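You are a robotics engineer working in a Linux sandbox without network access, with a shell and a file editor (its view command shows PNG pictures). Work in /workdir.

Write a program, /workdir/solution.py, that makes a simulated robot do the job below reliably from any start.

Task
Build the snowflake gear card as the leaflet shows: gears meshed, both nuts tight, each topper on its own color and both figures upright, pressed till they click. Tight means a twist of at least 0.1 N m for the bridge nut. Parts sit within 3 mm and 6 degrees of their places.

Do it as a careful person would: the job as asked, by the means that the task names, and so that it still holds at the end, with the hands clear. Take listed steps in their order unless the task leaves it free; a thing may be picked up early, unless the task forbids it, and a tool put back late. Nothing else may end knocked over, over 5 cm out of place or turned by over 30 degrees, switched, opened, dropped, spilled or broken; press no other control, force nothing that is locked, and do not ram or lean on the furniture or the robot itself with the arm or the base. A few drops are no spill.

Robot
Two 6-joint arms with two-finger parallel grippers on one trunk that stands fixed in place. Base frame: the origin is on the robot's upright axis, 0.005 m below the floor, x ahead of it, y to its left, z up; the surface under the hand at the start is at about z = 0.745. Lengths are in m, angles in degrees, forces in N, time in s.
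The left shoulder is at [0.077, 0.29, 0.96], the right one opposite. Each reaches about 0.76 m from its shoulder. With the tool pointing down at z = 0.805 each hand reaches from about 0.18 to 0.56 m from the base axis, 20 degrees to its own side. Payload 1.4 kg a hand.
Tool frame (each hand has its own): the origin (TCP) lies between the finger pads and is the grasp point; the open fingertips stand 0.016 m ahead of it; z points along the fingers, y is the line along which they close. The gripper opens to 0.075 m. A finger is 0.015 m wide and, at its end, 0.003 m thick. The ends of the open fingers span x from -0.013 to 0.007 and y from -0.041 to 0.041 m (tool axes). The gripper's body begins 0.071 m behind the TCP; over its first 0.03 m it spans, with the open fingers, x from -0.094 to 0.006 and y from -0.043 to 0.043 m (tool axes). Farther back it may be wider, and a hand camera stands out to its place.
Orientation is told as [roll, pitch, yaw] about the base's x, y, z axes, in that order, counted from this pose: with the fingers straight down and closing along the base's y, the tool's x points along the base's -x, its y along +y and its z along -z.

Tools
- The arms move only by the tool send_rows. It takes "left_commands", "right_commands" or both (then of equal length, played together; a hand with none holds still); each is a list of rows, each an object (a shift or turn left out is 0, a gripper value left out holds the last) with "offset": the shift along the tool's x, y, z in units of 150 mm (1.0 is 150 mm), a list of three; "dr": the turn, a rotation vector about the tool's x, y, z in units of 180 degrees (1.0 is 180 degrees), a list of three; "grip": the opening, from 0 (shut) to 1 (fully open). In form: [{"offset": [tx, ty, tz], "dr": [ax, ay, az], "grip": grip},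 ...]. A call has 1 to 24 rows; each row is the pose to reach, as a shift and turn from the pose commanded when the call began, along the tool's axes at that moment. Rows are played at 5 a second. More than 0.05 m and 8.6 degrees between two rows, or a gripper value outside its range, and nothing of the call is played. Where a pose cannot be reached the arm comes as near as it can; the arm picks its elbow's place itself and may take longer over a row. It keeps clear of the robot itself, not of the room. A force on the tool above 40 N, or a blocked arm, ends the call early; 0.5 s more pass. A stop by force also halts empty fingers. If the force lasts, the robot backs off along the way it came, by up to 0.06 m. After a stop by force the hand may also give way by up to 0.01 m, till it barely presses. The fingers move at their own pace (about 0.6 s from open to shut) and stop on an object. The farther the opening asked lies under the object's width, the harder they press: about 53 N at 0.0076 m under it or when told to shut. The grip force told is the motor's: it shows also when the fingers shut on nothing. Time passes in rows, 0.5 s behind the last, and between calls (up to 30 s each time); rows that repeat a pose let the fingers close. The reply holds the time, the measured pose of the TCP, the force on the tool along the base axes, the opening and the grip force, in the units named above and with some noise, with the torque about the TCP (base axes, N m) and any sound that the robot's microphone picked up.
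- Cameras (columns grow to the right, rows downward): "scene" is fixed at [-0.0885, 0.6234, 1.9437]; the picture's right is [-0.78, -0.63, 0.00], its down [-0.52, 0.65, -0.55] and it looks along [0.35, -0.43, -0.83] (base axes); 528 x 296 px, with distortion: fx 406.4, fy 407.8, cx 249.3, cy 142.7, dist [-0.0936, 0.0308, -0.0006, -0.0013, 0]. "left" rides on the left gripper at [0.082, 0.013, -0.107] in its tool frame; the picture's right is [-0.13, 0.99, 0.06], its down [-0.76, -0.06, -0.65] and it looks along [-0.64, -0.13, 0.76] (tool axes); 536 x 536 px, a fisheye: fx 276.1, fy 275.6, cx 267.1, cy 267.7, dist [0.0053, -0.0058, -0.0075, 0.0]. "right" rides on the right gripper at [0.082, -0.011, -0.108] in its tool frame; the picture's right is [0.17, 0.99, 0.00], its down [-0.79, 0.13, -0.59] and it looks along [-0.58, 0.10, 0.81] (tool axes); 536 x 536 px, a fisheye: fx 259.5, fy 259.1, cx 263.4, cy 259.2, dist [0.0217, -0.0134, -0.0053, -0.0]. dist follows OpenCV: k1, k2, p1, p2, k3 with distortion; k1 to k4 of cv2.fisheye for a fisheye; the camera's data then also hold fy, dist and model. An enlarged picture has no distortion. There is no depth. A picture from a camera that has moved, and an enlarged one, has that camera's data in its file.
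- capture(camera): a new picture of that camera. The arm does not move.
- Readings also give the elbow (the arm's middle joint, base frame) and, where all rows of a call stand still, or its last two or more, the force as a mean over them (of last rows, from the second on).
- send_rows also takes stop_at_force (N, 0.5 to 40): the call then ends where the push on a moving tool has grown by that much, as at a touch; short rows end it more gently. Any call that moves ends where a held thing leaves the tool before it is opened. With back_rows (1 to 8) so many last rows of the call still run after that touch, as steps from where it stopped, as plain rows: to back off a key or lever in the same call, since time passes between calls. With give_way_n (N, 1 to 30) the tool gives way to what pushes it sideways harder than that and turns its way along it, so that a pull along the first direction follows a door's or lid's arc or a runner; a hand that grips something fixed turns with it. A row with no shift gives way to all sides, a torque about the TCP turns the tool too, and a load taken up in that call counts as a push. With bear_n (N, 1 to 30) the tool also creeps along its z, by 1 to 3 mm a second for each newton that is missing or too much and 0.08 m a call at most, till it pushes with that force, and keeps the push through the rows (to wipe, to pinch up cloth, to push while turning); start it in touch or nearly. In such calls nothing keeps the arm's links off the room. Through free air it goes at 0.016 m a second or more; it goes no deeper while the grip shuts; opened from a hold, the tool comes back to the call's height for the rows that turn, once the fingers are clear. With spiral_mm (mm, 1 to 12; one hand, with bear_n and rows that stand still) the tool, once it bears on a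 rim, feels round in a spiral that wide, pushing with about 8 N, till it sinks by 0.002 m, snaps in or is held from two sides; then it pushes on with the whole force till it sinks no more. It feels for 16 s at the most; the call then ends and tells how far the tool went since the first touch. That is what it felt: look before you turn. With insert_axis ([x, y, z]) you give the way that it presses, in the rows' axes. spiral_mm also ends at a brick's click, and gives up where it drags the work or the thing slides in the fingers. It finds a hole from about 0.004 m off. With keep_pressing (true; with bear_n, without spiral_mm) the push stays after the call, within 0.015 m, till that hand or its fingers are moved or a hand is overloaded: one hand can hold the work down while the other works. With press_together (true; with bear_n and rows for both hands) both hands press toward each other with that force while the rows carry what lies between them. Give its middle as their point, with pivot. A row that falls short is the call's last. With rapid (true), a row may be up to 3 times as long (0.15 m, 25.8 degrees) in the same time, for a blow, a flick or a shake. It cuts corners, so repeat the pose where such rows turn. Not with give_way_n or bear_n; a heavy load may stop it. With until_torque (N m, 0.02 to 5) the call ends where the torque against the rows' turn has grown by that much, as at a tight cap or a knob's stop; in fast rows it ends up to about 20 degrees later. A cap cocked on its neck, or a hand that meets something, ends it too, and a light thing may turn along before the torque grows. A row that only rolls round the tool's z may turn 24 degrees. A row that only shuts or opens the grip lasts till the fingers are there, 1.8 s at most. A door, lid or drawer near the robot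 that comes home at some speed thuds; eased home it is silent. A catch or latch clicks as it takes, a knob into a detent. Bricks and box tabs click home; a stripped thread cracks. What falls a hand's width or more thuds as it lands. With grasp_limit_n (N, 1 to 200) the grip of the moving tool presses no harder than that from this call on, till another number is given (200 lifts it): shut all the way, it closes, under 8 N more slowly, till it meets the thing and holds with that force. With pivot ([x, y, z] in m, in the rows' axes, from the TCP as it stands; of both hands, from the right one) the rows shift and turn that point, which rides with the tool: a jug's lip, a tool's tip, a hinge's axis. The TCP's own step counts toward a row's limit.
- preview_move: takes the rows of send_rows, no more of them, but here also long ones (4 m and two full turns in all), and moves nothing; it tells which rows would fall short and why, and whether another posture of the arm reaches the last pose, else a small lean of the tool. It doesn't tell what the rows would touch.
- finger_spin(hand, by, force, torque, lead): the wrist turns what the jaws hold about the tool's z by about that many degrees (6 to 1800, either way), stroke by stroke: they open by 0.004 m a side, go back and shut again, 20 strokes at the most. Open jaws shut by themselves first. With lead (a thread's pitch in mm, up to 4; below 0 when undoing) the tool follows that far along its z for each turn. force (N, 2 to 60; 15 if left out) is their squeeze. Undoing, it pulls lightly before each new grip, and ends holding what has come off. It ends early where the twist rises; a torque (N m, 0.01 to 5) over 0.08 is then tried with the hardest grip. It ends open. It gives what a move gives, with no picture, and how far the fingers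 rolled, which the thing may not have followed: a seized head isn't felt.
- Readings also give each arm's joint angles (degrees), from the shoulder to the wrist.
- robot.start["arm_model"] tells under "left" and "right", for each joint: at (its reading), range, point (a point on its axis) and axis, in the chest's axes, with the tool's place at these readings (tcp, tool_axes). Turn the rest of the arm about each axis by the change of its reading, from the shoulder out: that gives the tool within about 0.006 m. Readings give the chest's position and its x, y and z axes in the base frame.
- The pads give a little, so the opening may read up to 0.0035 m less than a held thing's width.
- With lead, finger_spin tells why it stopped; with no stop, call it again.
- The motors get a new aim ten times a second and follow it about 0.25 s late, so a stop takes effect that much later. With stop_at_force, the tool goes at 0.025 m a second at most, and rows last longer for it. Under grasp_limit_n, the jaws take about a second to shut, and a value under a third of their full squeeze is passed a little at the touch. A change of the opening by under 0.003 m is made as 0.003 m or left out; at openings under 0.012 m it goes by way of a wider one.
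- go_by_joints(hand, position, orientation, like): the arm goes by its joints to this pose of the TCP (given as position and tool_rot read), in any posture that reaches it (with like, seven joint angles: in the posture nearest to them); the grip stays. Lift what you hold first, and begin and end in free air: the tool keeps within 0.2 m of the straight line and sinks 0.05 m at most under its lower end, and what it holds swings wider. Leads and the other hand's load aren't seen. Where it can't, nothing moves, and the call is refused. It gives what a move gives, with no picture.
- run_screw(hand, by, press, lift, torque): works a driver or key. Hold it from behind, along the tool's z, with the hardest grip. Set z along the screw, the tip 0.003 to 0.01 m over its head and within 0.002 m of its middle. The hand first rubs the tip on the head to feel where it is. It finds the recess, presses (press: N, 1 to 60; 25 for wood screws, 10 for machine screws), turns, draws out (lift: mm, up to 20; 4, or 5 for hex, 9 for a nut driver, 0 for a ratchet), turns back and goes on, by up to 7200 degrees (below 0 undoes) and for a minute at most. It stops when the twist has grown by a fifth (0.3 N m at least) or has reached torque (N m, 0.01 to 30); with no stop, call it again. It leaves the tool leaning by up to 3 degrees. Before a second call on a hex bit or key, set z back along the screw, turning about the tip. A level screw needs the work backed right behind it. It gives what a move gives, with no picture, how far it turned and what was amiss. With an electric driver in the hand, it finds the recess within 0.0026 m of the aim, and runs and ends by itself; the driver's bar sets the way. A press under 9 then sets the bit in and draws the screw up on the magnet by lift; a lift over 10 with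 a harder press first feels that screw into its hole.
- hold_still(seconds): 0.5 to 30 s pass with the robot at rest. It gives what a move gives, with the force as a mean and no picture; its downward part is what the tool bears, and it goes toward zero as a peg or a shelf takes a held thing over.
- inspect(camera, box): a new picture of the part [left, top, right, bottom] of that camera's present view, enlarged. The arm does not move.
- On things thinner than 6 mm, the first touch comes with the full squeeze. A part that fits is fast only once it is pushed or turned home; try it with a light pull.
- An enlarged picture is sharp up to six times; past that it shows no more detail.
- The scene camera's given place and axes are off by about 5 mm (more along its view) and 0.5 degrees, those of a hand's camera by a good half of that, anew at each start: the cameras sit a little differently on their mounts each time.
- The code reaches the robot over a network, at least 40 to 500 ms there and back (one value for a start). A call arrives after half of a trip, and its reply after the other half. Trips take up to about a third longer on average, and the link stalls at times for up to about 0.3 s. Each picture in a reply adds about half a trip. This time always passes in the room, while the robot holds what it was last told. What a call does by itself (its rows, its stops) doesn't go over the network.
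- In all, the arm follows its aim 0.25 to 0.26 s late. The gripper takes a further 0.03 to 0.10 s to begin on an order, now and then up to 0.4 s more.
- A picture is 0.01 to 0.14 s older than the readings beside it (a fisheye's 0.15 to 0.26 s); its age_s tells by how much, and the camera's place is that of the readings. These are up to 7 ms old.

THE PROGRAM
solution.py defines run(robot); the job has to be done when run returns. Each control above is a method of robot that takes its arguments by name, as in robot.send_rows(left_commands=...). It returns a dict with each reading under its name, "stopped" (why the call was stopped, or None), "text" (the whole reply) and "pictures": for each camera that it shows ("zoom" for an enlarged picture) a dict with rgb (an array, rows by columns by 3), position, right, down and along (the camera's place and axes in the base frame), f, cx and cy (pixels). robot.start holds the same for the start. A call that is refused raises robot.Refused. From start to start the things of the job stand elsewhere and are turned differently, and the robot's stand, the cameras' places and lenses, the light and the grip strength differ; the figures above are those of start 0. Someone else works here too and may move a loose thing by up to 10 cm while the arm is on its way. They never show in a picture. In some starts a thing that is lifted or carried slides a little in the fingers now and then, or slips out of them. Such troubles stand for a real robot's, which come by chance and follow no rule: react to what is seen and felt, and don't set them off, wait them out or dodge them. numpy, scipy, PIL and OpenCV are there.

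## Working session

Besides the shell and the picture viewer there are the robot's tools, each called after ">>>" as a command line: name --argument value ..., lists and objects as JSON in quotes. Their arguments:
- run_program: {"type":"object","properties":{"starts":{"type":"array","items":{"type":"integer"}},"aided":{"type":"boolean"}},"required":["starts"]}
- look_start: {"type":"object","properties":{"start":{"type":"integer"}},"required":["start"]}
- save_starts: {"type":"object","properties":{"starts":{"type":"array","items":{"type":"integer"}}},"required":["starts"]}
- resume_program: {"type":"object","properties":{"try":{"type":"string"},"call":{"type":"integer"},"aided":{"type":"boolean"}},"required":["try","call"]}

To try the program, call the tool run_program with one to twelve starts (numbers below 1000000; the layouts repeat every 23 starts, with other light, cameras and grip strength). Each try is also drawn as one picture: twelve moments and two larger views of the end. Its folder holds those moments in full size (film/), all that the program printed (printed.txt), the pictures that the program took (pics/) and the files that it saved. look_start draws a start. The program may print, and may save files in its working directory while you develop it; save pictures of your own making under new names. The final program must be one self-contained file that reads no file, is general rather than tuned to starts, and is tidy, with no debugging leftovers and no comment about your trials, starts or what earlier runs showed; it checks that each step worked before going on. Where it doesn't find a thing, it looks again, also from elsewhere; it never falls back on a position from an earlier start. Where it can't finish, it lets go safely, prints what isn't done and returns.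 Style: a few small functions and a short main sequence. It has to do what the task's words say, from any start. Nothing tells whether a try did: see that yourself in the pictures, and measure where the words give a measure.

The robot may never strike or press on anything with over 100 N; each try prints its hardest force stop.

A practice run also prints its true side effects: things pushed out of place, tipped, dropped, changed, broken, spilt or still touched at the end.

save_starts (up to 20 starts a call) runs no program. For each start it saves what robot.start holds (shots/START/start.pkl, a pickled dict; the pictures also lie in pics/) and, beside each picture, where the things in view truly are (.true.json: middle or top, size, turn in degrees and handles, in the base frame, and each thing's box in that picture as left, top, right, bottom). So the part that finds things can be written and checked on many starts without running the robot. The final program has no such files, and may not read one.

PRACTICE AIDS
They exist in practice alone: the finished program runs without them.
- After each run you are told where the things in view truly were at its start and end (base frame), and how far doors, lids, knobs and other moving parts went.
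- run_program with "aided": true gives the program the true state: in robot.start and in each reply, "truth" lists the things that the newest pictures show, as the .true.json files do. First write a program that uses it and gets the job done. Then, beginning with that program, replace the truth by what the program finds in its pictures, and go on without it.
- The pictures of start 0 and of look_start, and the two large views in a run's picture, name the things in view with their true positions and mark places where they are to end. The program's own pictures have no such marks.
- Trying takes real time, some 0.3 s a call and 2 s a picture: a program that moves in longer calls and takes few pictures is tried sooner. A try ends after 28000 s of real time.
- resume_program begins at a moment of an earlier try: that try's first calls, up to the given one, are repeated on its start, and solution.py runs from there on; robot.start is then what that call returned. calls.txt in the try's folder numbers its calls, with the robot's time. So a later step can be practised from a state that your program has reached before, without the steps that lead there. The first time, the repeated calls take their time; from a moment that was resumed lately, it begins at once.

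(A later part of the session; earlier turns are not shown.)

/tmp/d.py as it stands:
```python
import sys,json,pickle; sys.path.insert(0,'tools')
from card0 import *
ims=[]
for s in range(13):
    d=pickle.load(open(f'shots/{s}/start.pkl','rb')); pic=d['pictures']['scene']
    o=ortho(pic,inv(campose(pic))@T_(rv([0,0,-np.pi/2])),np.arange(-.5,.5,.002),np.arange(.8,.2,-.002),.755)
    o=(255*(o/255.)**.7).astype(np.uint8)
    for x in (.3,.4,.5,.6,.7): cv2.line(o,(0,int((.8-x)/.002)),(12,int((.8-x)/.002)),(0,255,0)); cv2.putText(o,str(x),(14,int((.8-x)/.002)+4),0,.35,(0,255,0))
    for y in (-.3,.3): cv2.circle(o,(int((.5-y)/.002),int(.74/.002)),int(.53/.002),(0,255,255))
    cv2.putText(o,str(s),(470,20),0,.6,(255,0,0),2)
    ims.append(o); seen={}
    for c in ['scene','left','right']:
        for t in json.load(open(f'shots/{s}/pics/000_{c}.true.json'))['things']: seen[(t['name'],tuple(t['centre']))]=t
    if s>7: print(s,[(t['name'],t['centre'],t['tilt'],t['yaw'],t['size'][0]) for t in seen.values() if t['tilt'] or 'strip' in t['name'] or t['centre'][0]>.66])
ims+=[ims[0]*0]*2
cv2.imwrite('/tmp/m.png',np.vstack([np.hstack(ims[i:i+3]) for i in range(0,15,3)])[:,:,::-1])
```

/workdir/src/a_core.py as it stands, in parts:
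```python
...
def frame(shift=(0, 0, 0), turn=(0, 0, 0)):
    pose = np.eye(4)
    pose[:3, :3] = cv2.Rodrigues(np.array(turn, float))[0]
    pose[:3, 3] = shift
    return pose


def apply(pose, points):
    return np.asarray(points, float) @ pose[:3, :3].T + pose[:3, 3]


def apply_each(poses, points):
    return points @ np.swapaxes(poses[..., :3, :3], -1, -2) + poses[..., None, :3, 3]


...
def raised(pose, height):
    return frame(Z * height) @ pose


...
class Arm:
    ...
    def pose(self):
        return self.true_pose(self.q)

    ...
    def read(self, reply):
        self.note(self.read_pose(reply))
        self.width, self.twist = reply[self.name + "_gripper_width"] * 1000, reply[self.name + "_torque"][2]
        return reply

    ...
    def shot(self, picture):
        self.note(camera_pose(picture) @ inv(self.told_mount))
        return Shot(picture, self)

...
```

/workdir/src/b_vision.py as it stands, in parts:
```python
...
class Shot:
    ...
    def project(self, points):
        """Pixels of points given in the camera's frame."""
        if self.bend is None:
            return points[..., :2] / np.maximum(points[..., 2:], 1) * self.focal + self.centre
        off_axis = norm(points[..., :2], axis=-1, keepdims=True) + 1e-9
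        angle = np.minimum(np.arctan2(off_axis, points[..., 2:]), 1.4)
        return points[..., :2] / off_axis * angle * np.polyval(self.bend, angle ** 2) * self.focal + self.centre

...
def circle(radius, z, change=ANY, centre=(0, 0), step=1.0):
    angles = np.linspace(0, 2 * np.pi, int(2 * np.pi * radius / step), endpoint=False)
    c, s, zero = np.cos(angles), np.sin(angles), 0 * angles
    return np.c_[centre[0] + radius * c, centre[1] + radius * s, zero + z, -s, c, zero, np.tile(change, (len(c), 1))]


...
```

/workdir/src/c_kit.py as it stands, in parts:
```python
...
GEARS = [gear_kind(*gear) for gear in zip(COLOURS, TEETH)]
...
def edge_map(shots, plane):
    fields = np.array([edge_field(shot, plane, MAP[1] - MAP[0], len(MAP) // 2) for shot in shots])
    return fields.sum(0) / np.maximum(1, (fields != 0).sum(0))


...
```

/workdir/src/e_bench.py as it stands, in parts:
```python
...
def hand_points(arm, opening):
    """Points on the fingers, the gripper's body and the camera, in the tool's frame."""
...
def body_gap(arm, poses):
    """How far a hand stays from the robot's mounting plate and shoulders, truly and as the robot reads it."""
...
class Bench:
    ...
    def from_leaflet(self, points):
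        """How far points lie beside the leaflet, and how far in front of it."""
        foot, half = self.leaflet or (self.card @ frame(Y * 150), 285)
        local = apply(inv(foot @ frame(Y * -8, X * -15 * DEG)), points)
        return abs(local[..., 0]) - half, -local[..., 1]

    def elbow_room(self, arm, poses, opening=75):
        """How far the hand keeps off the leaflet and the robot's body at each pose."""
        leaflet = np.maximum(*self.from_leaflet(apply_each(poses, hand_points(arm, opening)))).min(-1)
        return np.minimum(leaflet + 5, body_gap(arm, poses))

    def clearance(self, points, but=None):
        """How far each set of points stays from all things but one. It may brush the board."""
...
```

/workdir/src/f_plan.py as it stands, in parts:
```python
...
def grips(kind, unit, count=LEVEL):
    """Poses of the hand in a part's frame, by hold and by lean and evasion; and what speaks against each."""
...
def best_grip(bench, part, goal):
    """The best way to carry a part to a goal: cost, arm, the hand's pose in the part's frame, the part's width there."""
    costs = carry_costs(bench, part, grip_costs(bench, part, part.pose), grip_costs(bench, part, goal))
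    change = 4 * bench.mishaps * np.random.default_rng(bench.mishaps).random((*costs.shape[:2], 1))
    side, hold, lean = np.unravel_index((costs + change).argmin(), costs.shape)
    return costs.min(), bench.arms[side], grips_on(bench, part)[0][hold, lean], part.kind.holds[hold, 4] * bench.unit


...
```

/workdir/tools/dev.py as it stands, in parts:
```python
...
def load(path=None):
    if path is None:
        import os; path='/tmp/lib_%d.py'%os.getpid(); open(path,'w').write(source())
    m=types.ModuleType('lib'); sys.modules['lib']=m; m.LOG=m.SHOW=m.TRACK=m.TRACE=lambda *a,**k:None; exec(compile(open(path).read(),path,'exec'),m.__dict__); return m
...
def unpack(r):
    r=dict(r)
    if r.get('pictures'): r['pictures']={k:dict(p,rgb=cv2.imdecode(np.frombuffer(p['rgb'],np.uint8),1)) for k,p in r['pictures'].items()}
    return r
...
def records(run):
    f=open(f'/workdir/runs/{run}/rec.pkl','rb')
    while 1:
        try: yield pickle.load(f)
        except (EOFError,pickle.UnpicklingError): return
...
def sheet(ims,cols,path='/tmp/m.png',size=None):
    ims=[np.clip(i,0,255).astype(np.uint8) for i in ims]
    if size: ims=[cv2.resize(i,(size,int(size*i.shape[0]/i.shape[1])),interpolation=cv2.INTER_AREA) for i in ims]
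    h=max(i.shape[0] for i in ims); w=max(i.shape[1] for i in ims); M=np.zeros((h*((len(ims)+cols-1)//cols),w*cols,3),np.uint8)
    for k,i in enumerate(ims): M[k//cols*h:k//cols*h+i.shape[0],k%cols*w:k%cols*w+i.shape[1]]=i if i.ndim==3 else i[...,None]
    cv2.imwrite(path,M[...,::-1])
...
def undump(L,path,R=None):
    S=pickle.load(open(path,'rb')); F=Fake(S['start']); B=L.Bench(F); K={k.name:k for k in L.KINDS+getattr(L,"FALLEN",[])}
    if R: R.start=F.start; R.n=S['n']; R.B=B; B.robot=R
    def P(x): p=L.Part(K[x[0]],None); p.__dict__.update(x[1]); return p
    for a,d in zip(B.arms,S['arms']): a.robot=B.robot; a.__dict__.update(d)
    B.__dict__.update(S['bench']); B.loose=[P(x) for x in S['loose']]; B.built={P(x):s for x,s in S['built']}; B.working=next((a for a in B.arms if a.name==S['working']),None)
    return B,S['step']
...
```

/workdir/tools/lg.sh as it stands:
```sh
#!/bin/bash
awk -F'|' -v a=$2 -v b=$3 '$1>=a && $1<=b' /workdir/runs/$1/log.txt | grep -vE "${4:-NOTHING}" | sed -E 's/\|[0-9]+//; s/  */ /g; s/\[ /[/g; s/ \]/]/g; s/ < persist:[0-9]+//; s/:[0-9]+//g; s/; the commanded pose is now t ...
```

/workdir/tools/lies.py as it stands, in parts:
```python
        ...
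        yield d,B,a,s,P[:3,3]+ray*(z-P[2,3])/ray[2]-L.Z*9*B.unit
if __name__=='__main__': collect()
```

```bash
cd /workdir && rm -rf runs/041*/pics; tools/lg.sh 041_start119 214 240; cat > /tmp/a2.py <<'E'
import sys; sys.path.insert(0,'/workdir/tools')
from dev import *
L=load(); from lib import *
for run in ['041_start119']+[r.split('/')[-1] for r in glob.glob('/workdir/runs/03*_start96')+glob.glob('/workdir/runs/03*_start4')]:
    fs=sorted(glob.glob(f'/workdir/runs/{run}/state_*'),key=lambda f:int(f.split('_')[-1][:-4]))
    if len(fs)<5: continue
    B,_=undump(L,fs[4]); p=[p for p in B.loose if p.kind is GEARS[4]][0]; arm=B.arms[0]
    print(run,p.pose[:3,3],B.from_leaflet(p.pose[:3,3]),arm.errors[0]/DEG,arm.drift,arm.fade,best_grip(B,p,B.card)[0])
    if '119' not in run: continue
    for x in (724,729,735):
        p.pose[:3,3]=(x,321,746)
        L.LEANS=np.arange(70,14,-5)*DEG; grips.cache_clear(); poses=p.pose@grips(p.kind,B.unit)[0][:,::4]; opening=p.kind.holds[0,4]*B.unit+7
        margin=np.minimum(arm.margin(poses),arm.margin(raised(poses,40)))/DEG; P=poses.reshape(-1,4,4)
        air=np.minimum(B.elbow_room(arm,P,opening),body_gap(arm,raised(P,30))).reshape(margin.shape); room=B.clearance(apply_each(P,hand_points(arm,opening)),p).reshape(margin.shape)
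        print(x,L.LEANS/DEG)
        for h in range(len(poses)):
            if margin[h].max()>-10: print('%4d'%int(yaw(poses[h,6]@frame(turn=Y*np.pi))/DEG),' '.join('%3d/%3d/%2d'%(m,a,r) if m>-10 else '     .    ' for m,a,r in list(zip(margin[h],air[h],room[h]))[:10]))
    L.LEANS=np.arange(45,-66,-5)*DEG; grips.cache_clear()
E
python /tmp/a2.py; grep -n "PICK pink gear" runs/0[2-4]*_start{4,96}/log.txt; cat src/c_kit.py | sed -n 1,150p
```

```text
214 track 0.96 6 [-0.06 0.08 0.09] [-0.06 0.05 0.06] tilt 0.2
215 card 0.97 1 [-0.05 0.05 0.06] tilt 0.3
215 FREE True [0.25 0.05 0.51] [0.03 -0.14 0.1]
216 === STEP 4 pink gear cpu 63
218 track 0.94 8 [6.53 -1.03 -8.28] [-0.01 -0.01 0.02] tilt 0.8
218 WAY pink gear inf inf
218 PICK pink gear None inf left lean 45 roll 0 [729.44 322.42 744.73]
218 TROUBLE 0 take < fetch < fit_part < fit_gear the part cannot be taken
226 card 0.98 1 [-0.94 0.97 1.55] tilt 0.2
227 track 0.71 10 [9.78 -1.1 0.41] [-0.88 -1.06 -0.59] tilt 0.9
227 WAY pink gear inf inf
227 PICK pink gear None inf left lean 45 roll 0 [739.22 321.32 745.14]
227 TROUBLE 1 take < fetch < fit_part < fit_gear the part cannot be taken
235 card 0.99 1 [-0.54 0.52 -0.01] tilt 0.2
236 track 0.73 10 [-0.3 0.72 0.24] [0.43 0.18 0.39] tilt 0.9
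236 WAY pink gear inf inf
236 PICK pink gear None inf left lean 45 roll 0 [738.92 322.03 745.38]
236 TROUBLE 2 take < fetch < fit_part < fit_gear the part cannot be taken
041_start119 [722.91 323.45 753.01] (np.float64(26.843729680265426), np.float64(-58.777354721678535)) [ 0.08 -0.73 -0.    4.28 -1.33  2.9 ] [23.87  6.56  5.89] 54.68142097870394 50.72040300278163
724 [70. 65. 60. 55. 50. 45. 40. 35. 30. 25. 20. 15.]
   1  37/ -2/-47  46/ -3/-34  47/ -6/-21  47/-14/-9  43/-15/ 0  29/-14/ 7      .          .          .          .    
  16  39/-11/-48  46/-12/-34  46/-18/-21  46/-17/-9  40/-14/-1  24/-20/ 7      .          .          .          .    
  31  42/-21/-48  43/-22/-35  43/-21/-22  39/-22/-9  26/-26/-1      .          .          .          .          .    
  46  30/-33/-49  33/-31/-35  24/-32/-22      .          .          .          .          .          .          .    
 -43  36/ 17/-46  35/ 16/-32  26/ 16/-19   4/ 10/-6      .          .          .          .          .          .    
 -28  43/ 16/-46  44/ 15/-33  44/ 10/-20  40/  2/-6  28/ -7/ 6      .          .          .          .          .    
 -13  39/  6/-47  46/  4/-33  47/  3/-20  46/ -7/-7  40/-14/ 5  25/-16/ 7      .          .          .          .    
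729 [70. 65. 60. 55. 50. 45. 40. 35. 30. 25. 20. 15.]
   1  38/ -4/-47  46/ -4/-34  46/-11/-21  46/-16/-9  40/-15/ 0  25/-14/ 7      .          .          .          .    
  16  41/-13/-48  45/-14/-34  45/-18/-21  44/-17/-9  36/-18/-1  18/-20/ 7      .          .          .          .    
  31  41/-25/-48  42/-25/-35  42/-24/-22  36/-26/-9  21/-26/-1      .          .          .          .          .    
  46  30/-32/-49  29/-34/-35  17/-36/-22      .          .          .          .          .          .          .    
 -43  36/ 17/-46  31/ 17/-32  21/ 13/-19      .          .          .          .          .          .          .    
 -28  42/ 16/-46  43/ 15/-33  43/  7/-20  37/ -2/-6  22/-12/ 6      .          .          .          .          .    
 -13  40/  6/-47  46/  5/-33  46/ -1/-20  45/-11/-7  37/-14/ 5  19/-16/ 7      .          .          .          .    
735 [70. 65. 60. 55. 50. 45. 40. 35. 30. 25. 20. 15.]
   1  39/ -4/-47  45/ -7/-34  45/-15/-21  44/-15/-9  36/-15/ 0  17/-16/ 7      .          .          .          .    
  16  42/-17/-48  44/-18/-34  44/-20/-21  43/-18/-9  32/-23/-1   2/-20/ 7      .          .          .          .    
  31  40/-26/-48  41/-27/-35  40/-27/-22  31/-30/-9  10/-25/-1      .          .          .          .          .    
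  46  30/-38/-49  23/-40/-35   2/-38/-22      .          .          .          .          .          .          .    
 -43  33/ 17/-46  26/ 15/-32  11/  8/-19      .          .          .          .          .          .          .    
 -28  41/ 16/-46  42/ 10/-33  41/  1/-20  32/ -7/-6  13/-12/ 6      .          .          .          .          .    
 -13  42/  6/-47  44/  3/-33  45/ -7/-20  44/-12/-7  32/-14/ 5   5/-16/ 7      .          .          .          .    
038_start96 [723.68 323.89 751.71] (np.float64(41.09803656126019), np.float64(-56.94175027887809)) [ 0.12 -0.73 -0.16  4.19 -1.41  2.72] [23.11  7.2   4.36] 49.0169828818931 31.452337302948443
033_start4 [725.23 320.13 756.46] (np.float64(35.972418861789436), np.float64(-58.865170811036876)) [ 0.03 -1.11 -0.13  4.63 -1.43  2.91] [26.72  7.38  7.1 ] 65.49650587810021 31.841411567680602
032_start4 [725.48 322.03 756.86] (np.float64(37.0931280907547), np.float64(-59.19087359041566)) [ 0.16 -1.16 -0.1   4.78 -1.44  2.86] [25.95  7.44  7.22] 65.17031191318932 31.48804448442064
runs/032_start4/log.txt:111:217|411 PICK pink gear None inf left lean -45 [732.95 323.33 748.23]
runs/032_start4/log.txt:116:230|439 PICK pink gear None inf left lean -45 [732.98 320.88 748.76]
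runs/032_start4/log.txt:121:243|467 PICK pink gear None inf left lean -45 [733.04 320.48 748.82]
runs/032_start4/log.txt:126:256|495 PICK pink gear None inf left lean -45 [730.79 320.91 750.98]
runs/032_start4/log.txt:131:269|522 PICK pink gear None inf left lean -45 [733.31 319.94 748.58]
runs/032_start4/log.txt:136:282|550 PICK pink gear None inf left lean -45 [730.56 321.15 750.69]
runs/032_start4/log.txt:141:295|577 PICK pink gear None inf left lean -45 [733.29 319.72 748.82]
runs/032_start4/log.txt:146:308|606 PICK pink gear None inf left lean -45 [730.49 322.02 750.95]
runs/033_start4/log.txt:105:210|420 PICK pink gear None 31.1 left lean 44 roll -8 [732.83 321.55 747.45]
runs/033_start4/log.txt:121:240|492 PICK pink gear None 2.7 right lean 25 roll 0 [ 400.63 -178.81  758.05]
runs/038_start96/log.txt:133:239|470 PICK pink gear None 42.8 left lean 44 roll -8 [728.03 320.36 745.15]
# ---------------------------------------------------------------- the kit, in its own units

COLOURS = ["red", "green", "yellow", "blue", "pink", "teal"]
TINTS = [.95 + .08j, -.45 - .38j, .2 - .8j, -.25 + .36j, .32 + .08j, -.6 - .03j]
TEETH = [11, 17, 12, 18, 13, 15]
PINS = [(-68.24, 26.42), (-42.59, 14), (-15.84, 26.42), (12.03, 14), (40.95, 26.42), (66.64, 14)]
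STUDS = [(-98.5, 20.2), (98.5, 20.2)]
PEGS = [(-66, -31.05), (66, -31.05)]
NUT_SEAT, TOPPER_SEAT = 12.4, 15.4
HEADINGS = np.arange(0, 360, 15) * DEG
MUG_PRINT = [(-13.9, 11.5), (-14.8, 10.7), (-15.5, 9.3), (-15.5, 4.2), (-13.5, -5.6), (-13.1, -10), (-12.4, -10.8),
             (-11.5, -11.4), (-9.4, -12.2), (-4.9, -12.9), (-.1, -12.8), (3.8, -12.1), (6.3, -11.1), (7.3, -10),
             (7.4, -8.2), (9.5, -7.7), (11.4, -6.6), (13.2, -5), (14.5, -3), (14.9, -1.5), (14.9, .2), (14.4, 2.1),
             (13.5, 3.6), (12.5, 4.5), (11.4, 4.9), (9.8, 5), (9.8, 8.5), (9.6, 9.9), (8.7, 11.1), (7, 12.2),
             (4.6, 13.1), (1.6, 13.8), (-1.5, 14.1), (-5, 14.1), (-8.3, 13.7), (-12.1, 12.6)]
MAN_PRINT = [(-2.7, 16.6), (-2.7, 14.4), (-4.1, 13.7), (-5.5, 12.4), (-6.5, 10.8), (-6.8, 9.1), (-6.7, 7.2),
             (-5.8, 5.3), (-3.9, 3.5), (-9.6, 2.4), (-10.8, 1.2), (-11, -.4), (-10.3, -1.6), (-8.9, -2.5), (-5.8, -1.9),
             (-5.5, -5.3), (-7.8, -11), (-7.3, -11.1), (-7.5, -13.1), (-6.6, -14.8), (-5.1, -15.5), (-3.4, -15.3),
             (-2.2, -14), (-1.3, -11), (.8, -11), (1.9, -14.4), (3.4, -15.4), (5.1, -15.4), (6.6, -14.3), (7.1, -12.8),
             (6.8, -11.1), (7.4, -11), (5, -5.3), (5.2, -1.8), (7.7, -2.4), (9.1, -2.2), (10.3, -1), (10.4, .6),
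             (9.8, 1.8), (8.8, 2.5), (3.3, 3.5), (5.2, 5.3), (6, 7.3), (6.2, 9.5), (5.4, 11.7), (6.5, 11.1),
             (6.4, 16.6), (2.8, 14.5), (2.1, 15), (.8, 14.6)]


class Kind(Shape):
    """A kind of part, described upright.

    mark: the middle of the edges that it is known by; period: the turn after which it looks the same;
    bars: the least match and share of edges that a find needs; solids: its body, as in `gap`;
    holds: where the fingertips take it (x, y, z, heading, width, what speaks against it);
    slide: the heights over its seat at which it meets its pin, and down to which it slides freely.
    """

    def __init__(self, name, edges, posts=(), *, mark=(0, 0, 0), period=2 * np.pi, bars=(), solids, holds=(), slide=(), count=1):
        super().__init__(edges, posts)
        self.name, self.mark, self.period, self.bars = name, np.array(mark), period, np.array(bars)
        self.solids, self.holds, self.slide, self.count = solids, np.array(holds), np.array(slide), count
        self.radius, self.height = norm(self.edges[:, :2], axis=1).max(), self.edges[:, 2].max()
        around = self.edges - np.r_[mark, np.zeros(6)]
        self.pattern = around[(abs(around[:, 2]) < .5) & (norm(around[:, :2], axis=1) < 30)]

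    def outline(self, eye):
        """The edges that it is known by, as spots and weights of an edge field."""
        return self.pattern[:, :2] @ (1, 1j), (self.pattern[:, 3:5] @ (1, 1j)) ** 2 / len(self.pattern)


class Fallen(Kind):
    """A nut that has fallen over.

    lie: the pose in which its shape then is; righted: a pose from which it settles upright or on its rim.
    """

    def __init__(self, name, shape, lie, righted, **traits):
        self.shape, self.lie, self.righted = shape, lie, righted @ inv(lie)
        super().__init__(name, [self.laid(shape.edges)], slide=[0], **traits)
        self.pattern = self.edges[:, :3] - self.mark

    def laid(self, samples):
        return np.c_[apply(self.lie, samples[:, :3]), samples[:, 3:6] @ self.lie[:3, :3].T, samples[:, 6:]]

    def seen_from(self, eye):
        return self.laid(self.shape.seen_from(apply(inv(self.lie), eye)))

    def outline(self, eye):
        """Its edges as they are seen from eye. Edge on, it looks like any straight edge and is not sought."""
        samples, flat = self.seen_from(eye + self.mark), (1, 1j, -eye[:2] @ (1, 1j) / eye[2])
        weights, facing = (samples[:, 3:6] @ flat) ** 2, abs(self.lie[:3, 2] @ eye) > .25 * norm(eye)
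        return (samples[:, :3] - self.mark) @ flat, facing * weights / abs(weights).sum()


def all_round(z, width):
    return [(0, 0, z, heading, width, 0) for heading in HEADINGS]


def snow_line(u):
    return -10.5 + 3.15 * np.cos(u * 3 * np.pi / 220)


def card_kind():
    rim, u = rectangle(110, 52.57, 0, DARKER, 1.5), np.linspace(108, -108, 140)
    rim[rim[:, 1] > -10.5, 6:] = (.7, 0, -.7)
    posts = [(*at, radius, 0, top) for spots, radius, top in ((PINS, 1.93, 9.6), (STUDS, 2.3, 22.2), (PEGS, 2.65, 4)) for at in spots]
    return Kind("card", [rim, polyline(np.c_[u, snow_line(u)], 0, (-.7, -.7, 0), 2, False)],
                solids=[(0, 0, 0, -9, -2, 110, 52.57)] + posts)


def gear_kind(colour, teeth):
    flank = teeth + np.array([-2.45 + 1.53j, .15 + 1.29j, 2 + .56j])
    rim = np.outer(np.exp(2j * np.pi * np.arange(teeth) / teeth), np.r_[flank.conj(), flank[::-1]]).ravel()
    return Kind(colour + " gear", [polyline(rim, 4.75, step=.9), circle(2.72, 15.2, step=.4), circle(2.03, 19.1, step=.4)],
                [(0, 0, 4.65, 4.75, 14.2), (0, 0, 2.72, 15.2, 18.4)], mark=(0, 0, 4.75), period=2 * np.pi / teeth,
                bars=(.22, .62), solids=[(0, 0, teeth + 2, 0, 4.75), (0, 0, 4.65, 0, 19.1)], holds=all_round(5.8, 9.3),
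                slide=(9.6, 0))


def topper_kind():
    forks = [4.66 + np.array([1.3, 2.7]) * np.exp(.82j * side) for side in (1, -1)]
    strokes = [np.multiply(stroke, np.exp(1j * n * np.pi / 3))[::way]
               for stroke in [(1, 3.6), (6, 8.2)] + forks for n in range(6) for way in (1, -1)]
    flake = [polyline(ends - .41j * np.sign(np.diff(ends)), 8.9, DARKER, .9, False) for ends in strokes]
    return Kind("topper", flake + [circle(10.3, 8.73, step=.7), circle(10.45, 4.05, step=.7)], [(0, 0, 10.45, 4.05, 8.72)],
                mark=(0, 0, 8.9), period=np.pi / 3, bars=(.28, .53), solids=[(0, 0, 10.45, 0, 8.9)], holds=all_round(2.8, 20.9),
                slide=(3.7, .9), count=6)


def strip_kind():
    star = -84.05 + np.tile((6.18j, 2.68j), 5) * np.exp(1j * np.arange(10) * np.pi / 5)
    holes = [circle(5.5, 3.1, ANY, (u, v - 20.2)) for u, v in PINS] + [circle(2.88, 3.1, ANY, (u, 0), .6) for u, _ in STUDS]
    return Kind("strip", [rectangle(108.6, 16.26, 3.1, DARKER, 2), polyline(star, 3.1, LIGHTER, .4)] + holes,
                mark=(-84, 0, 3.1), bars=(.42, .8), solids=[(0, 0, 0, 0, 3.1, 108.6, 16.26)],
                holds=[(u, 0, -3, heading, 32.5, (u / 20) ** 2) for u in range(-60, 61, 10) for heading in (0, np.pi)], slide=(12.9, 0))


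def figure_kind(name, picture, solids, firm_headings):
    """A figure is its printed picture with a white border."""
    printed, holds = polyline(picture, 8.1, LIGHTER, .8), []
    edges = np.c_[printed[:, :3] + 1.2 * np.cross(printed[:, 3:6], Z), printed[:, 3:6], -printed[:, 6:]]
    edges = edges[KDTree(printed[:, :3]).query(edges[:, :3])[0] > 1.18]
    for heading in HEADINGS:
        along, across, _ = apply(frame(turn=-Z * heading), edges[:, :3]).T
        low, high = across[abs(along) < 6].min(), across[abs(along) < 6].max()
        middle = apply(frame(turn=Z * heading), (0, (low + high) / 2, 2.9))
        holds.append((*middle, heading, high - low, 0 if round(heading / DEG) % 180 in firm_headings else 12))
    return Kind(name, [printed, edges], mark=(0, 0, 8.1), bars=(.5, .72), solids=solids, holds=holds, slide=(4, .9))


def fallen_nuts():
    def tipped(angle, height=0):
        pose = frame(turn=-X * angle * DEG) @ frame(Z * -5.8)
        return raised(pose, height - apply(pose, below.edges[:, :3])[:, 2].min())

    tiers = [(0, 0, 5.85, 0, 2.3), (0, 0, 9.19, 2.8, 8.8)]
    below = Shape([circle(2.55, 0, DARKER, step=.4)] + [circle(tier[2], z) for tier in tiers for z in tier[3:]], tiers)
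    whole = Shape([np.vstack([below.edges, circle(2.53, 9.3, step=.4)]) * (np.arange(9) < 6)], tiers)
    return [Fallen("nut on its face", below, frame(Z * 9.3, X * np.pi), tipped(100, 2), mark=(0, 0, 5), period=0,
                   bars=(.45, .6), solids=NUT.solids, holds=all_round(.8, 18.4)),
            Fallen("nut on its rim", whole, tipped(90), tipped(25, 2), mark=(0, 0, 12), bars=(.4, .55),
                   solids=[(0, 0, 0, 0, 18.4, 9.2, 4.65)], holds=[(0, 0, 6.2, side * np.pi / 2, 18.4, 0) for side in (1, -1)])]


GEARS = [gear_kind(*gear) for gear in zip(COLOURS, TEETH)]
CARD, TOPPER, STRIP = card_kind(), topper_kind(), strip_kind()
SPACER = Kind("spacer", [circle(6.2, 9.3, step=.4), circle(2.65, 9.3, LIGHTER, step=.25), circle(6.2, 0, step=.8)],
              [(0, 0, 6.2, 0, 9.29)], mark=(0, 0, 9.3), period=0, bars=(.45, .76), solids=[(0, 0, 6.2, 0, 9.3)],
              holds=all_round(2.6, 12.4), slide=(22.2, 0), count=2)
NUT = Kind("nut", [circle(8.74, 9.3, step=.4), circle(2.53, 9.3, LIGHTER, step=.2), circle(9.19, 2.5, step=.8)],
           [(0, 0, 9.19, 2.5, 8.8)], mark=(0, 0, 9.3), period=0, bars=(.5, .62), solids=[(0, 0, 9.3, 0, 9.3)],
           holds=all_round(2.6, 18.6), slide=(9.8, 5.7), count=2)
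MAN = figure_kind("gingerbread man", MAN_PRINT, [(0, 0, 3, 0, 8.1, 5.6, 14), (0, -.5, 3.5, 0, 8.1, 8.2, 0)], [90])
MUG = figure_kind("mug", MUG_PRINT, [(-2.6, 0, 6, 0, 8.1, 7.8, 8.6), (9.4, -1, 7, 0, 8.1)], [0, 90])
```

View /workdir/runs/041_start119/film.png

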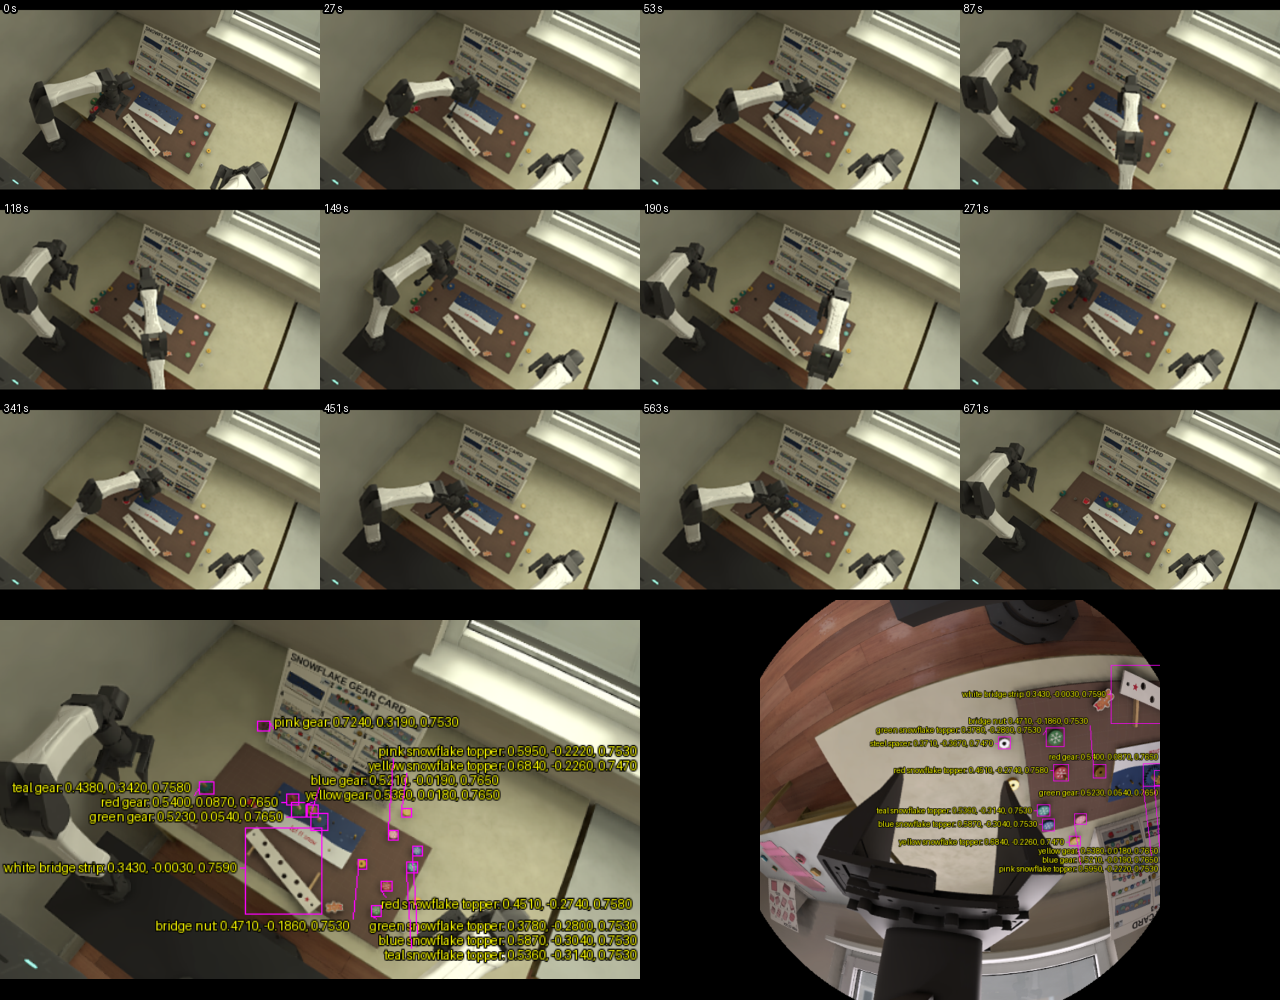

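```bash
cd /workdir && sed -n 150,310p src/c_kit.py; cat > /tmp/a3.py <<'E'
import sys; sys.path.insert(0,'/workdir/tools')
from dev import *
L=load(); from lib import *
rows={}
for run in sorted(glob.glob('/workdir/runs/0[34]*_start*')):
    if int(run.split('/')[-1][:3])<33: continue
    fs=sorted(glob.glob(f'{run}/state_*'),key=lambda f:int(f.split('_')[-1][:-4]))
    if not fs: continue
    try: S=pickle.load(open(fs[0],'rb')); b=S['bench']; foot,half=b['leaflet']
    except Exception as e: continue
    if S['step']: continue
    f=inv(b['card'])@foot
    rows.setdefault(S['st']%23,[]).append('%d:u%.2f x%.0f y%.0f h%.0f a%.0f'%(S['st'],b['unit'],f[0,3],f[1,3],half,yaw(f)/DEG))
for k in sorted(rows): print(k,' | '.join(rows[k][-4:]))
E
python /tmp/a3.py
```

```text
MUG = figure_kind("mug", MUG_PRINT, [(-2.6, 0, 6, 0, 8.1, 7.8, 8.6), (9.4, -1, 7, 0, 8.1)], [0, 90])
# Metal mirrors the dark hand over it, so that its hole may look lighter than its top.
BETWEEN_FINGERS = {kind: Shape([kind.edges * (np.arange(9) < 6)], kind.posts) for kind in (SPACER, NUT)}
FALLEN = ON_FACE, ON_RIM = fallen_nuts()
ANY_NUT = [NUT, *FALLEN]
SNAPPING = [TOPPER, MAN, MUG]
KINDS = [STRIP, *GEARS, MAN, MUG, TOPPER, NUT, SPACER]


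# ---------------------------------------------------------------- finding things

def card_guess(shot, unit):
    """Where the card's blue sky over white snow best matches the picture (camera's frame)."""
    xs, ys, height = np.arange(250, 800, 3), np.arange(-350, 350, 3), 755
    flat, seen = shot.flattened(inv(shot.pose) @ frame(Z * height), xs, ys)
    red, green, blue = np.moveaxis(np.log(flat + 4), 2, 0)
    sky = np.clip((blue - red - .05) / .1, 0, 1) * seen
    snow = np.clip((green - 4.5) / .4, 0, 1) * (red - green < .12) * (1 - sky) * seen
    x, y = np.meshgrid(*[np.arange(-60, 61) * 3 / unit] * 2)
    matches = []
    for angle in np.arange(-120, -59, 3) * DEG:
        u, v = x * np.cos(angle) + y * np.sin(angle), y * np.cos(angle) - x * np.sin(angle)
        inside, near = (abs(u) < 110) & (abs(v) < 52.57), (abs(u) < 125) & (abs(v) < 65)
        score = sum(cv2.filter2D(image, -1, np.float32(2 * (inside & area) - near), borderType=cv2.BORDER_CONSTANT)
                    for image, area in ((sky, v > snow_line(u)), (snow, v < snow_line(u))))
        _, best, _, (column, row) = cv2.minMaxLoc(score)
        matches.append((best, xs[column], ys[row], angle))
    _, x, y, angle = max(matches)
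    return inv(shot.pose) @ frame((x, y, height), Z * angle)


def settle(shot, kind, pose, unit):
    """Fits a part that lies about there, level or leaning on something. Returns its pose and the share of edges met."""
    leans = [(0, 0, 0)] + [(size * np.cos(way), size * np.sin(way), 0) for size in (.25, .55) for way in np.arange(8) * np.pi / 4]
    camera, fits, spread = shot.pose, [], (9, 9, 2 + norm(kind.mark[:2]) / 4, .05, .05, .3)
    pixels = round(shot.focal[0] * unit / norm(camera[:3, 3] - pose[:3, 3]))
    for lean in leans:
        guess = inv(camera) @ pose @ frame(kind.mark * unit, lean) @ frame(-kind.mark * unit)
        seen, share = fit(shot, kind, guess, unit, (4 + 2 * pixels, 3 + pixels, 3 + pixels // 2, 3, 2, 2), spread)
        fits.append((camera @ seen, share * (tilt(inv(guess) @ seen) < .4)))
        if not .3 < fits[0][1] < .9:
            break
    return max(fits, key=lambda found: found[1] - tilt(found[0]) / 4)


class Part:
    """A part as last seen. merit tells how sure the find is; tint is its colour as red + i blue, over green."""

    def __init__(self, kind, pose):
        self.kind, self.pose, self.merit, self.tint = kind, pose, 0, 0

    def off_colour(self, colour):
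        ratio = np.log((self.tint + 1e-6) / TINTS[COLOURS.index(colour)])
        return np.hypot(ratio.real / 2, ratio.imag)

    @property
    def colour(self):
        return min(COLOURS, key=self.off_colour) if self.kind is TOPPER else None

    def doubt(self, colour):
        """How much worse a colour, if any, fits than the best."""
        return self.off_colour(colour) - self.off_colour(self.colour) if colour else 0

    def gap(self, points, unit):
        local, crank = apply(inv(self.pose), points) / unit, [(0, 0, 8.5, 0, 17.4)] * (self.colour == "red")
        return np.min([gap(local, solid) for solid in self.kind.solids + crank], 0) * unit


def tint_of(shot, kind, pose, unit):
    radius = kind.solids[0][2] - (1.2 if kind is TOPPER else 5.5) if kind in GEARS + [TOPPER] else 4
    spots = np.vstack([kind.mark, circle(radius, kind.mark[2])[:, :3]])
    colours = np.log(shot.colours(shot.project(apply(inv(shot.pose) @ pose, spots * unit))[None])[0] + 10)
    red, green, blue = np.median(colours, 0) - (colours[0] if kind is TOPPER else 0)
    return red - green + 1j * (blue - green)


def in_view(shot, kind, pose, unit):
    return shot.shows(apply(inv(shot.pose) @ pose, (kind.pattern[:, :3] + kind.mark) * unit)).mean()


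def leads(shot, kinds, plane, radius, unit):
    """Places on a plane that look like one of the kinds, best first: (match over the kind's bar, kind, pose)."""
    half, found = 4 * round(radius / unit / 4), []
    field, eye = edge_field(shot, plane, unit, half), (inv(plane) @ shot.pose)[:3, 3] / unit
    for kind in kinds:
        count = int(kind.period * norm(kind.pattern[:, :2], axis=1).mean() / 1.3) + 1
        score, angle = matches(field, lambda turn: kind.outline(apply(frame(turn=-Z * turn), eye)),
                               kind.period * np.linspace(-.5, .5, count, endpoint=False))
        for row, column in np.argwhere((score == ndimage.maximum_filter(score, 9)) & (score > .7 * kind.bars[0])):
            pose = plane @ frame(unit * np.array([column - half, row - half, 0]), Z * angle[row, column])
            found.append((score[row, column] / kind.bars[0], kind, pose @ frame(-kind.mark * unit)))
    return sorted(found, key=lambda lead: -lead[0])


def in_line(shot, a, b, unit):
    """Whether two parts lie one behind the other in a picture."""
    near, far = (apply(inv(shot.pose) @ part.pose, part.kind.mark * unit) for part in (a, b))
    return norm(np.cross(near, far)) / norm(near) < 7 * unit


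def same_place(a, b, unit):
    return norm(apply(a.pose, a.kind.mark * unit)[:2] - apply(b.pose, b.kind.mark * unit)[:2]) < 10 * unit


def recognise(shot, hints, unit, patience=2):
    """The parts that bear out these leads; gives a kind up after so many false ones."""
    parts, failed = [], []
    for match, kind, pose in hints:
        part = Part(kind, pose)
        taken = any(same_place(part, other, unit) for other in parts)
        if taken or failed.count(kind) == patience or in_view(shot, kind, pose, unit) < .8:
            continue
        part.pose, share = settle(shot, kind, pose, unit)
        part.merit, part.tint = share - kind.bars[1], tint_of(shot, kind, part.pose, unit)
        miscoloured = kind in GEARS and part.off_colour(kind.name.split()[0]) > .8
        if part.merit <= max(0, 1 - match) / 4 or miscoloured:
            failed.append(kind)
        else:
            parts.append(part)
    return parts


MAP = np.arange(-160, 160) * 2.5


def edge_map(shots, plane):
    fields = np.array([edge_field(shot, plane, MAP[1] - MAP[0], len(MAP) // 2) for shot in shots])
    return fields.sum(0) / np.maximum(1, (fields != 0).sum(0))


def find_board(field):
    """The board under the card and its two rests, as solids in the map's frame."""
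    def side(profile, about):
        return MAP[np.argmax(ndimage.gaussian_filter1d(profile, 1) * np.exp(-((MAP - about) / 30) ** 4))]

    left, right = (side(-field.real[abs(MAP + 40) < 170].mean(0), about) for about in (-355, 355))
    front, back = (side(field.real.mean(1), about) for about in (-206, 127))
    middle, half = np.array([left + right, front + back]) / 2, np.array([right - left, back - front]) / 2
    return [(*middle, 0, -20, 0, *half)] + [(*(middle + half * (x, -.69)), 1, -20, 9, 4.3, 35) for x in (-.3, .3)]


def find_leaflet(field):
    """The line on which the leaflet stands: its pose in the map's frame, and half its length."""
    found, rows, middle = [], abs(MAP - 175) < 35, len(MAP) // 2
    for angle in np.arange(-18, 18, .5):
        line = ndimage.rotate((field * np.exp(-2j * angle * DEG)).real, angle, reshape=False, order=1)[rows] - .35
        left, right = np.cumsum(line[:, middle::-1], 1)[:, :126], np.cumsum(line[:, middle:], 1)[:, :126]
        found += zip(left.max(1) + right.max(1) - MAP[rows] / 2, MAP[middle - left.argmax(1)],
                     MAP[middle + right.argmax(1)], MAP[rows], itertools.repeat(angle * DEG))
    _, left, right, away, angle = max(found)
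    return frame(turn=Z * angle) @ frame(((left + right) / 2, away, 0)), (right - left) / 2


0 46:u1.36 x16 y179 h215 a-4 | 69:u1.36 x17 y182 h211 a-5 | 92:u1.36 x14 y179 h216 a-4 | 115:u1.36 x13 y180 h215 a-4
1 47:u1.23 x-80 y178 h214 a-1 | 70:u1.23 x-77 y178 h211 a-0 | 93:u1.23 x-68 y180 h202 a-0 | 116:u1.23 x-68 y177 h202 a-0
2 25:u1.20 x-51 y177 h222 a-2 | 71:u1.19 x-63 y177 h231 a-2 | 94:u1.19 x-47 y182 h219 a-2 | 117:u1.19 x-51 y177 h222 a-2
3 3:u1.35 x46 y191 h219 a1 | 95:u1.35 x52 y193 h212 a1 | 118:u1.36 x52 y193 h212 a1
4 4:u1.33 x-68 y155 h225 a-0 | 96:u1.32 x-66 y156 h225 a-0 | 119:u1.32 x-74 y155 h231 a0
5 28:u1.26 x1 y179 h202 a-7 | 97:u1.26 x2 y179 h204 a-7 | 120:u1.26 x1 y179 h206 a-7
6 29:u1.39 x6 y178 h209 a-4 | 98:u1.39 x7 y180 h205 a-5 | 121:u1.39 x8 y180 h206 a-5
7 30:u1.31 x-22 y191 h195 a-12 | 30:u1.31 x-26 y188 h196 a-11 | 99:u1.31 x-23 y190 h196 a-11 | 122:u1.31 x-22 y191 h195 a-12
8 31:u1.34 x-22 y171 h220 a-6 | 100:u1.34 x-19 y174 h218 a-7 | 123:u1.34 x-21 y171 h218 a-6
9 32:u1.20 x71 y183 h206 a4 | 101:u1.20 x65 y177 h210 a4 | 124:u1.20 x62 y177 h214 a4
10 10:u1.26 x78 y182 h209 a6 | 102:u1.26 x77 y181 h211 a6 | 125:u1.26 x79 y180 h211 a6
11 11:u1.24 x41 y183 h204 a-0 | 11:u1.24 x41 y182 h204 a0 | 103:u1.24 x45 y188 h200 a0 | 126:u1.24 x36 y182 h209 a0
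12 104:u1.27 x-21 y166 h220 a-2 | 127:u1.28 x-13 y165 h210 a-1
13 13:u1.37 x53 y171 h219 a-2 | 36:u1.37 x49 y169 h224 a-1 | 105:u1.36 x54 y171 h220 a-2
14 14:u1.24 x74 y175 h214 a-4 | 37:u1.24 x73 y177 h212 a-5 | 60:u1.24 x71 y175 h216 a-4 | 106:u1.24 x70 y176 h215 a-4
15 15:u1.27 x67 y172 h215 a-6 | 38:u1.27 x64 y167 h218 a-6 | 61:u1.27 x63 y167 h219 a-6 | 107:u1.27 x68 y172 h216 a-6
16 16:u1.21 x-42 y167 h220 a-6 | 39:u1.21 x-39 y168 h215 a-6 | 62:u1.21 x-37 y168 h214 a-6 | 108:u1.21 x-39 y167 h218 a-6
17 17:u1.29 x11 y185 h209 a-2 | 40:u1.29 x14 y185 h209 a-1 | 63:u1.29 x6 y182 h214 a-2 | 109:u1.29 x17 y190 h205 a-2
18 18:u1.37 x17 y201 h204 a16 | 41:u1.37 x22 y204 h198 a16 | 64:u1.37 x16 y203 h205 a16 | 110:u1.37 x22 y204 h198 a16
19 19:u1.27 x6 y197 h211 a6 | 42:u1.27 x1 y191 h216 a6 | 65:u1.27 x-17 y192 h231 a6 | 111:u1.27 x2 y196 h215 a6
20 20:u1.35 x-72 y177 h206 a3 | 43:u1.35 x-75 y172 h209 a2 | 66:u1.35 x-72 y177 h206 a3 | 112:u1.35 x-72 y177 h204 a2
21 21:u1.28 x-37 y194 h202 a-12 | 44:u1.28 x-37 y196 h200 a-12 | 67:u1.28 x-38 y191 h202 a-12 | 113:u1.27 x-36 y195 h202 a-11
22 22:u1.32 x96 y174 h206 a4 | 45:u1.32 x100 y174 h202 a4 | 68:u1.32 x95 y171 h208 a4 | 114:u1.32 x96 y175 h205 a4
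```

```bash
cd /workdir && sed -n 150,200p tools/dev.py; grep -il leaflet shots/4/pics/*.true.json | head; python - <<'E'
import json,glob
for f in glob.glob('/workdir/shots/4/pics/*scene.true.json'):
    l=json.load(open(f)); l=l if isinstance(l,list) else l.get('things') or l.get('truth')
    print([t['name'] for t in l])
E
```

```text
    if patch: patch(L,R,B)
    try: L.run(R)
    except SystemExit: print('time cap')
    except Exception: R.log(traceback.format_exc()); print(traceback.format_exc()[-600:])
    R.log('END')
def replay(L,run,ns=None,first=0):
    """yield (n, bench at the step's start with the arms of call n, shot)"""
    states={int(f.split('_')[-1][:-4]):f for f in glob.glob(f'/workdir/runs/{run}/state_*.pkl')}; B=None; it=records(run); next(it)
    if first: B,_=undump(L,states[first])
    for n,(name,kw,r,tag) in enumerate(it,first+1):
        if B:
            for a in B.arms:
                if a.name+'_position' in r: a.read(r)
            if r.get('pictures') and (ns is None or n in ns):
                s=next(a for a in B.arms if a.name==kw['camera']).shot(list(unpack(r)['pictures'].values())[0]); s.truth=r.get('truth'); yield n,B,s
        if n in states: B,_=undump(L,states[n])
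        if ns is not None and n>max(ns,default=0): return
def loglines(run): return [(int(l.split('|')[0]),l.split(' ',1)[1].strip()) for l in open(f'/workdir/runs/{run}/log.txt') if l[0].isdigit() and ' ' in l]
['red gear', 'green gear', 'yellow gear', 'blue gear', 'pink gear', 'teal gear', 'steel spacer', 'steel spacer', 'white bridge strip', 'red snowflake topper', 'green snowflake topper', 'yellow snowflake topper', 'blue snowflake topper', 'pink snowflake topper', 'teal snowflake topper', 'bridge nut']
```

```bash
cd /workdir && cat > /tmp/a4.py <<'E'
import sys; sys.path.insert(0,'/workdir/tools')
from dev import *
L=load(); from lib import *
def survey_shots(run):
    fs=sorted(glob.glob(f'/workdir/runs/{run}/state_*'),key=lambda f:int(f.split('_')[-1][:-4])); B,_=undump(L,fs[0]); last=int(fs[0].split('_')[-1][:-4]); out=[]
    it=records(run); next(it)
    for n,(name,kw,r,tag) in enumerate(it,1):
        for a in B.arms:
            if a.name+'_position' in r: a.read(r)
        if r.get('pictures'): s=next(a for a in B.arms if a.name==kw['camera']).shot(list(unpack(r)['pictures'].values())[0]); out.append((name,s))
        if n>=last: return B,out
if __name__=='__main__':
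  ims=[]
  for run in sys.argv[1:]:
    B,out=survey_shots(run); zs=[s for k,s in out if k=='inspect']; plane=B.board[0]; field=edge_map(zs,plane)
    im=np.clip(np.dstack([field.real,-field.real,0*field.real])*300,0,255).astype(np.uint8); im=cv2.resize(im,None,fx=2,fy=2)
    foot,half=B.leaflet
    for e in(-half,half): p=apply(inv(plane)@foot,(e,0,0)); cv2.circle(im,(int((p[0]+400)/1.25),int((p[1]+400)/1.25)),4,(255,255,255))
    ims.append(im[::-1].copy()[:400])
    for s in(zs[4],zs[11]):
        im=s.rgb.copy(); P=apply(inv(s.pose)@foot@frame(Y*-8,X*-15*DEG),[(e,0,z) for e in(-half,half) for z in range(0,300,10)]+[(e,0,0) for e in np.arange(-half,half,10)])
        for p in s.project(P): cv2.circle(im,tuple(int(v) for v in np.clip(p,-1e4,1e4)),2,(0,255,0),-1)
        ims.append(cv2.resize(im[::-1,::-1],(400,400)))
  sheet([np.hstack(ims[k:k+3]) for k in range(0,len(ims),3)],1)
E
python /tmp/a4.py 041_start119 038_start96
```

```text
(no output)
```

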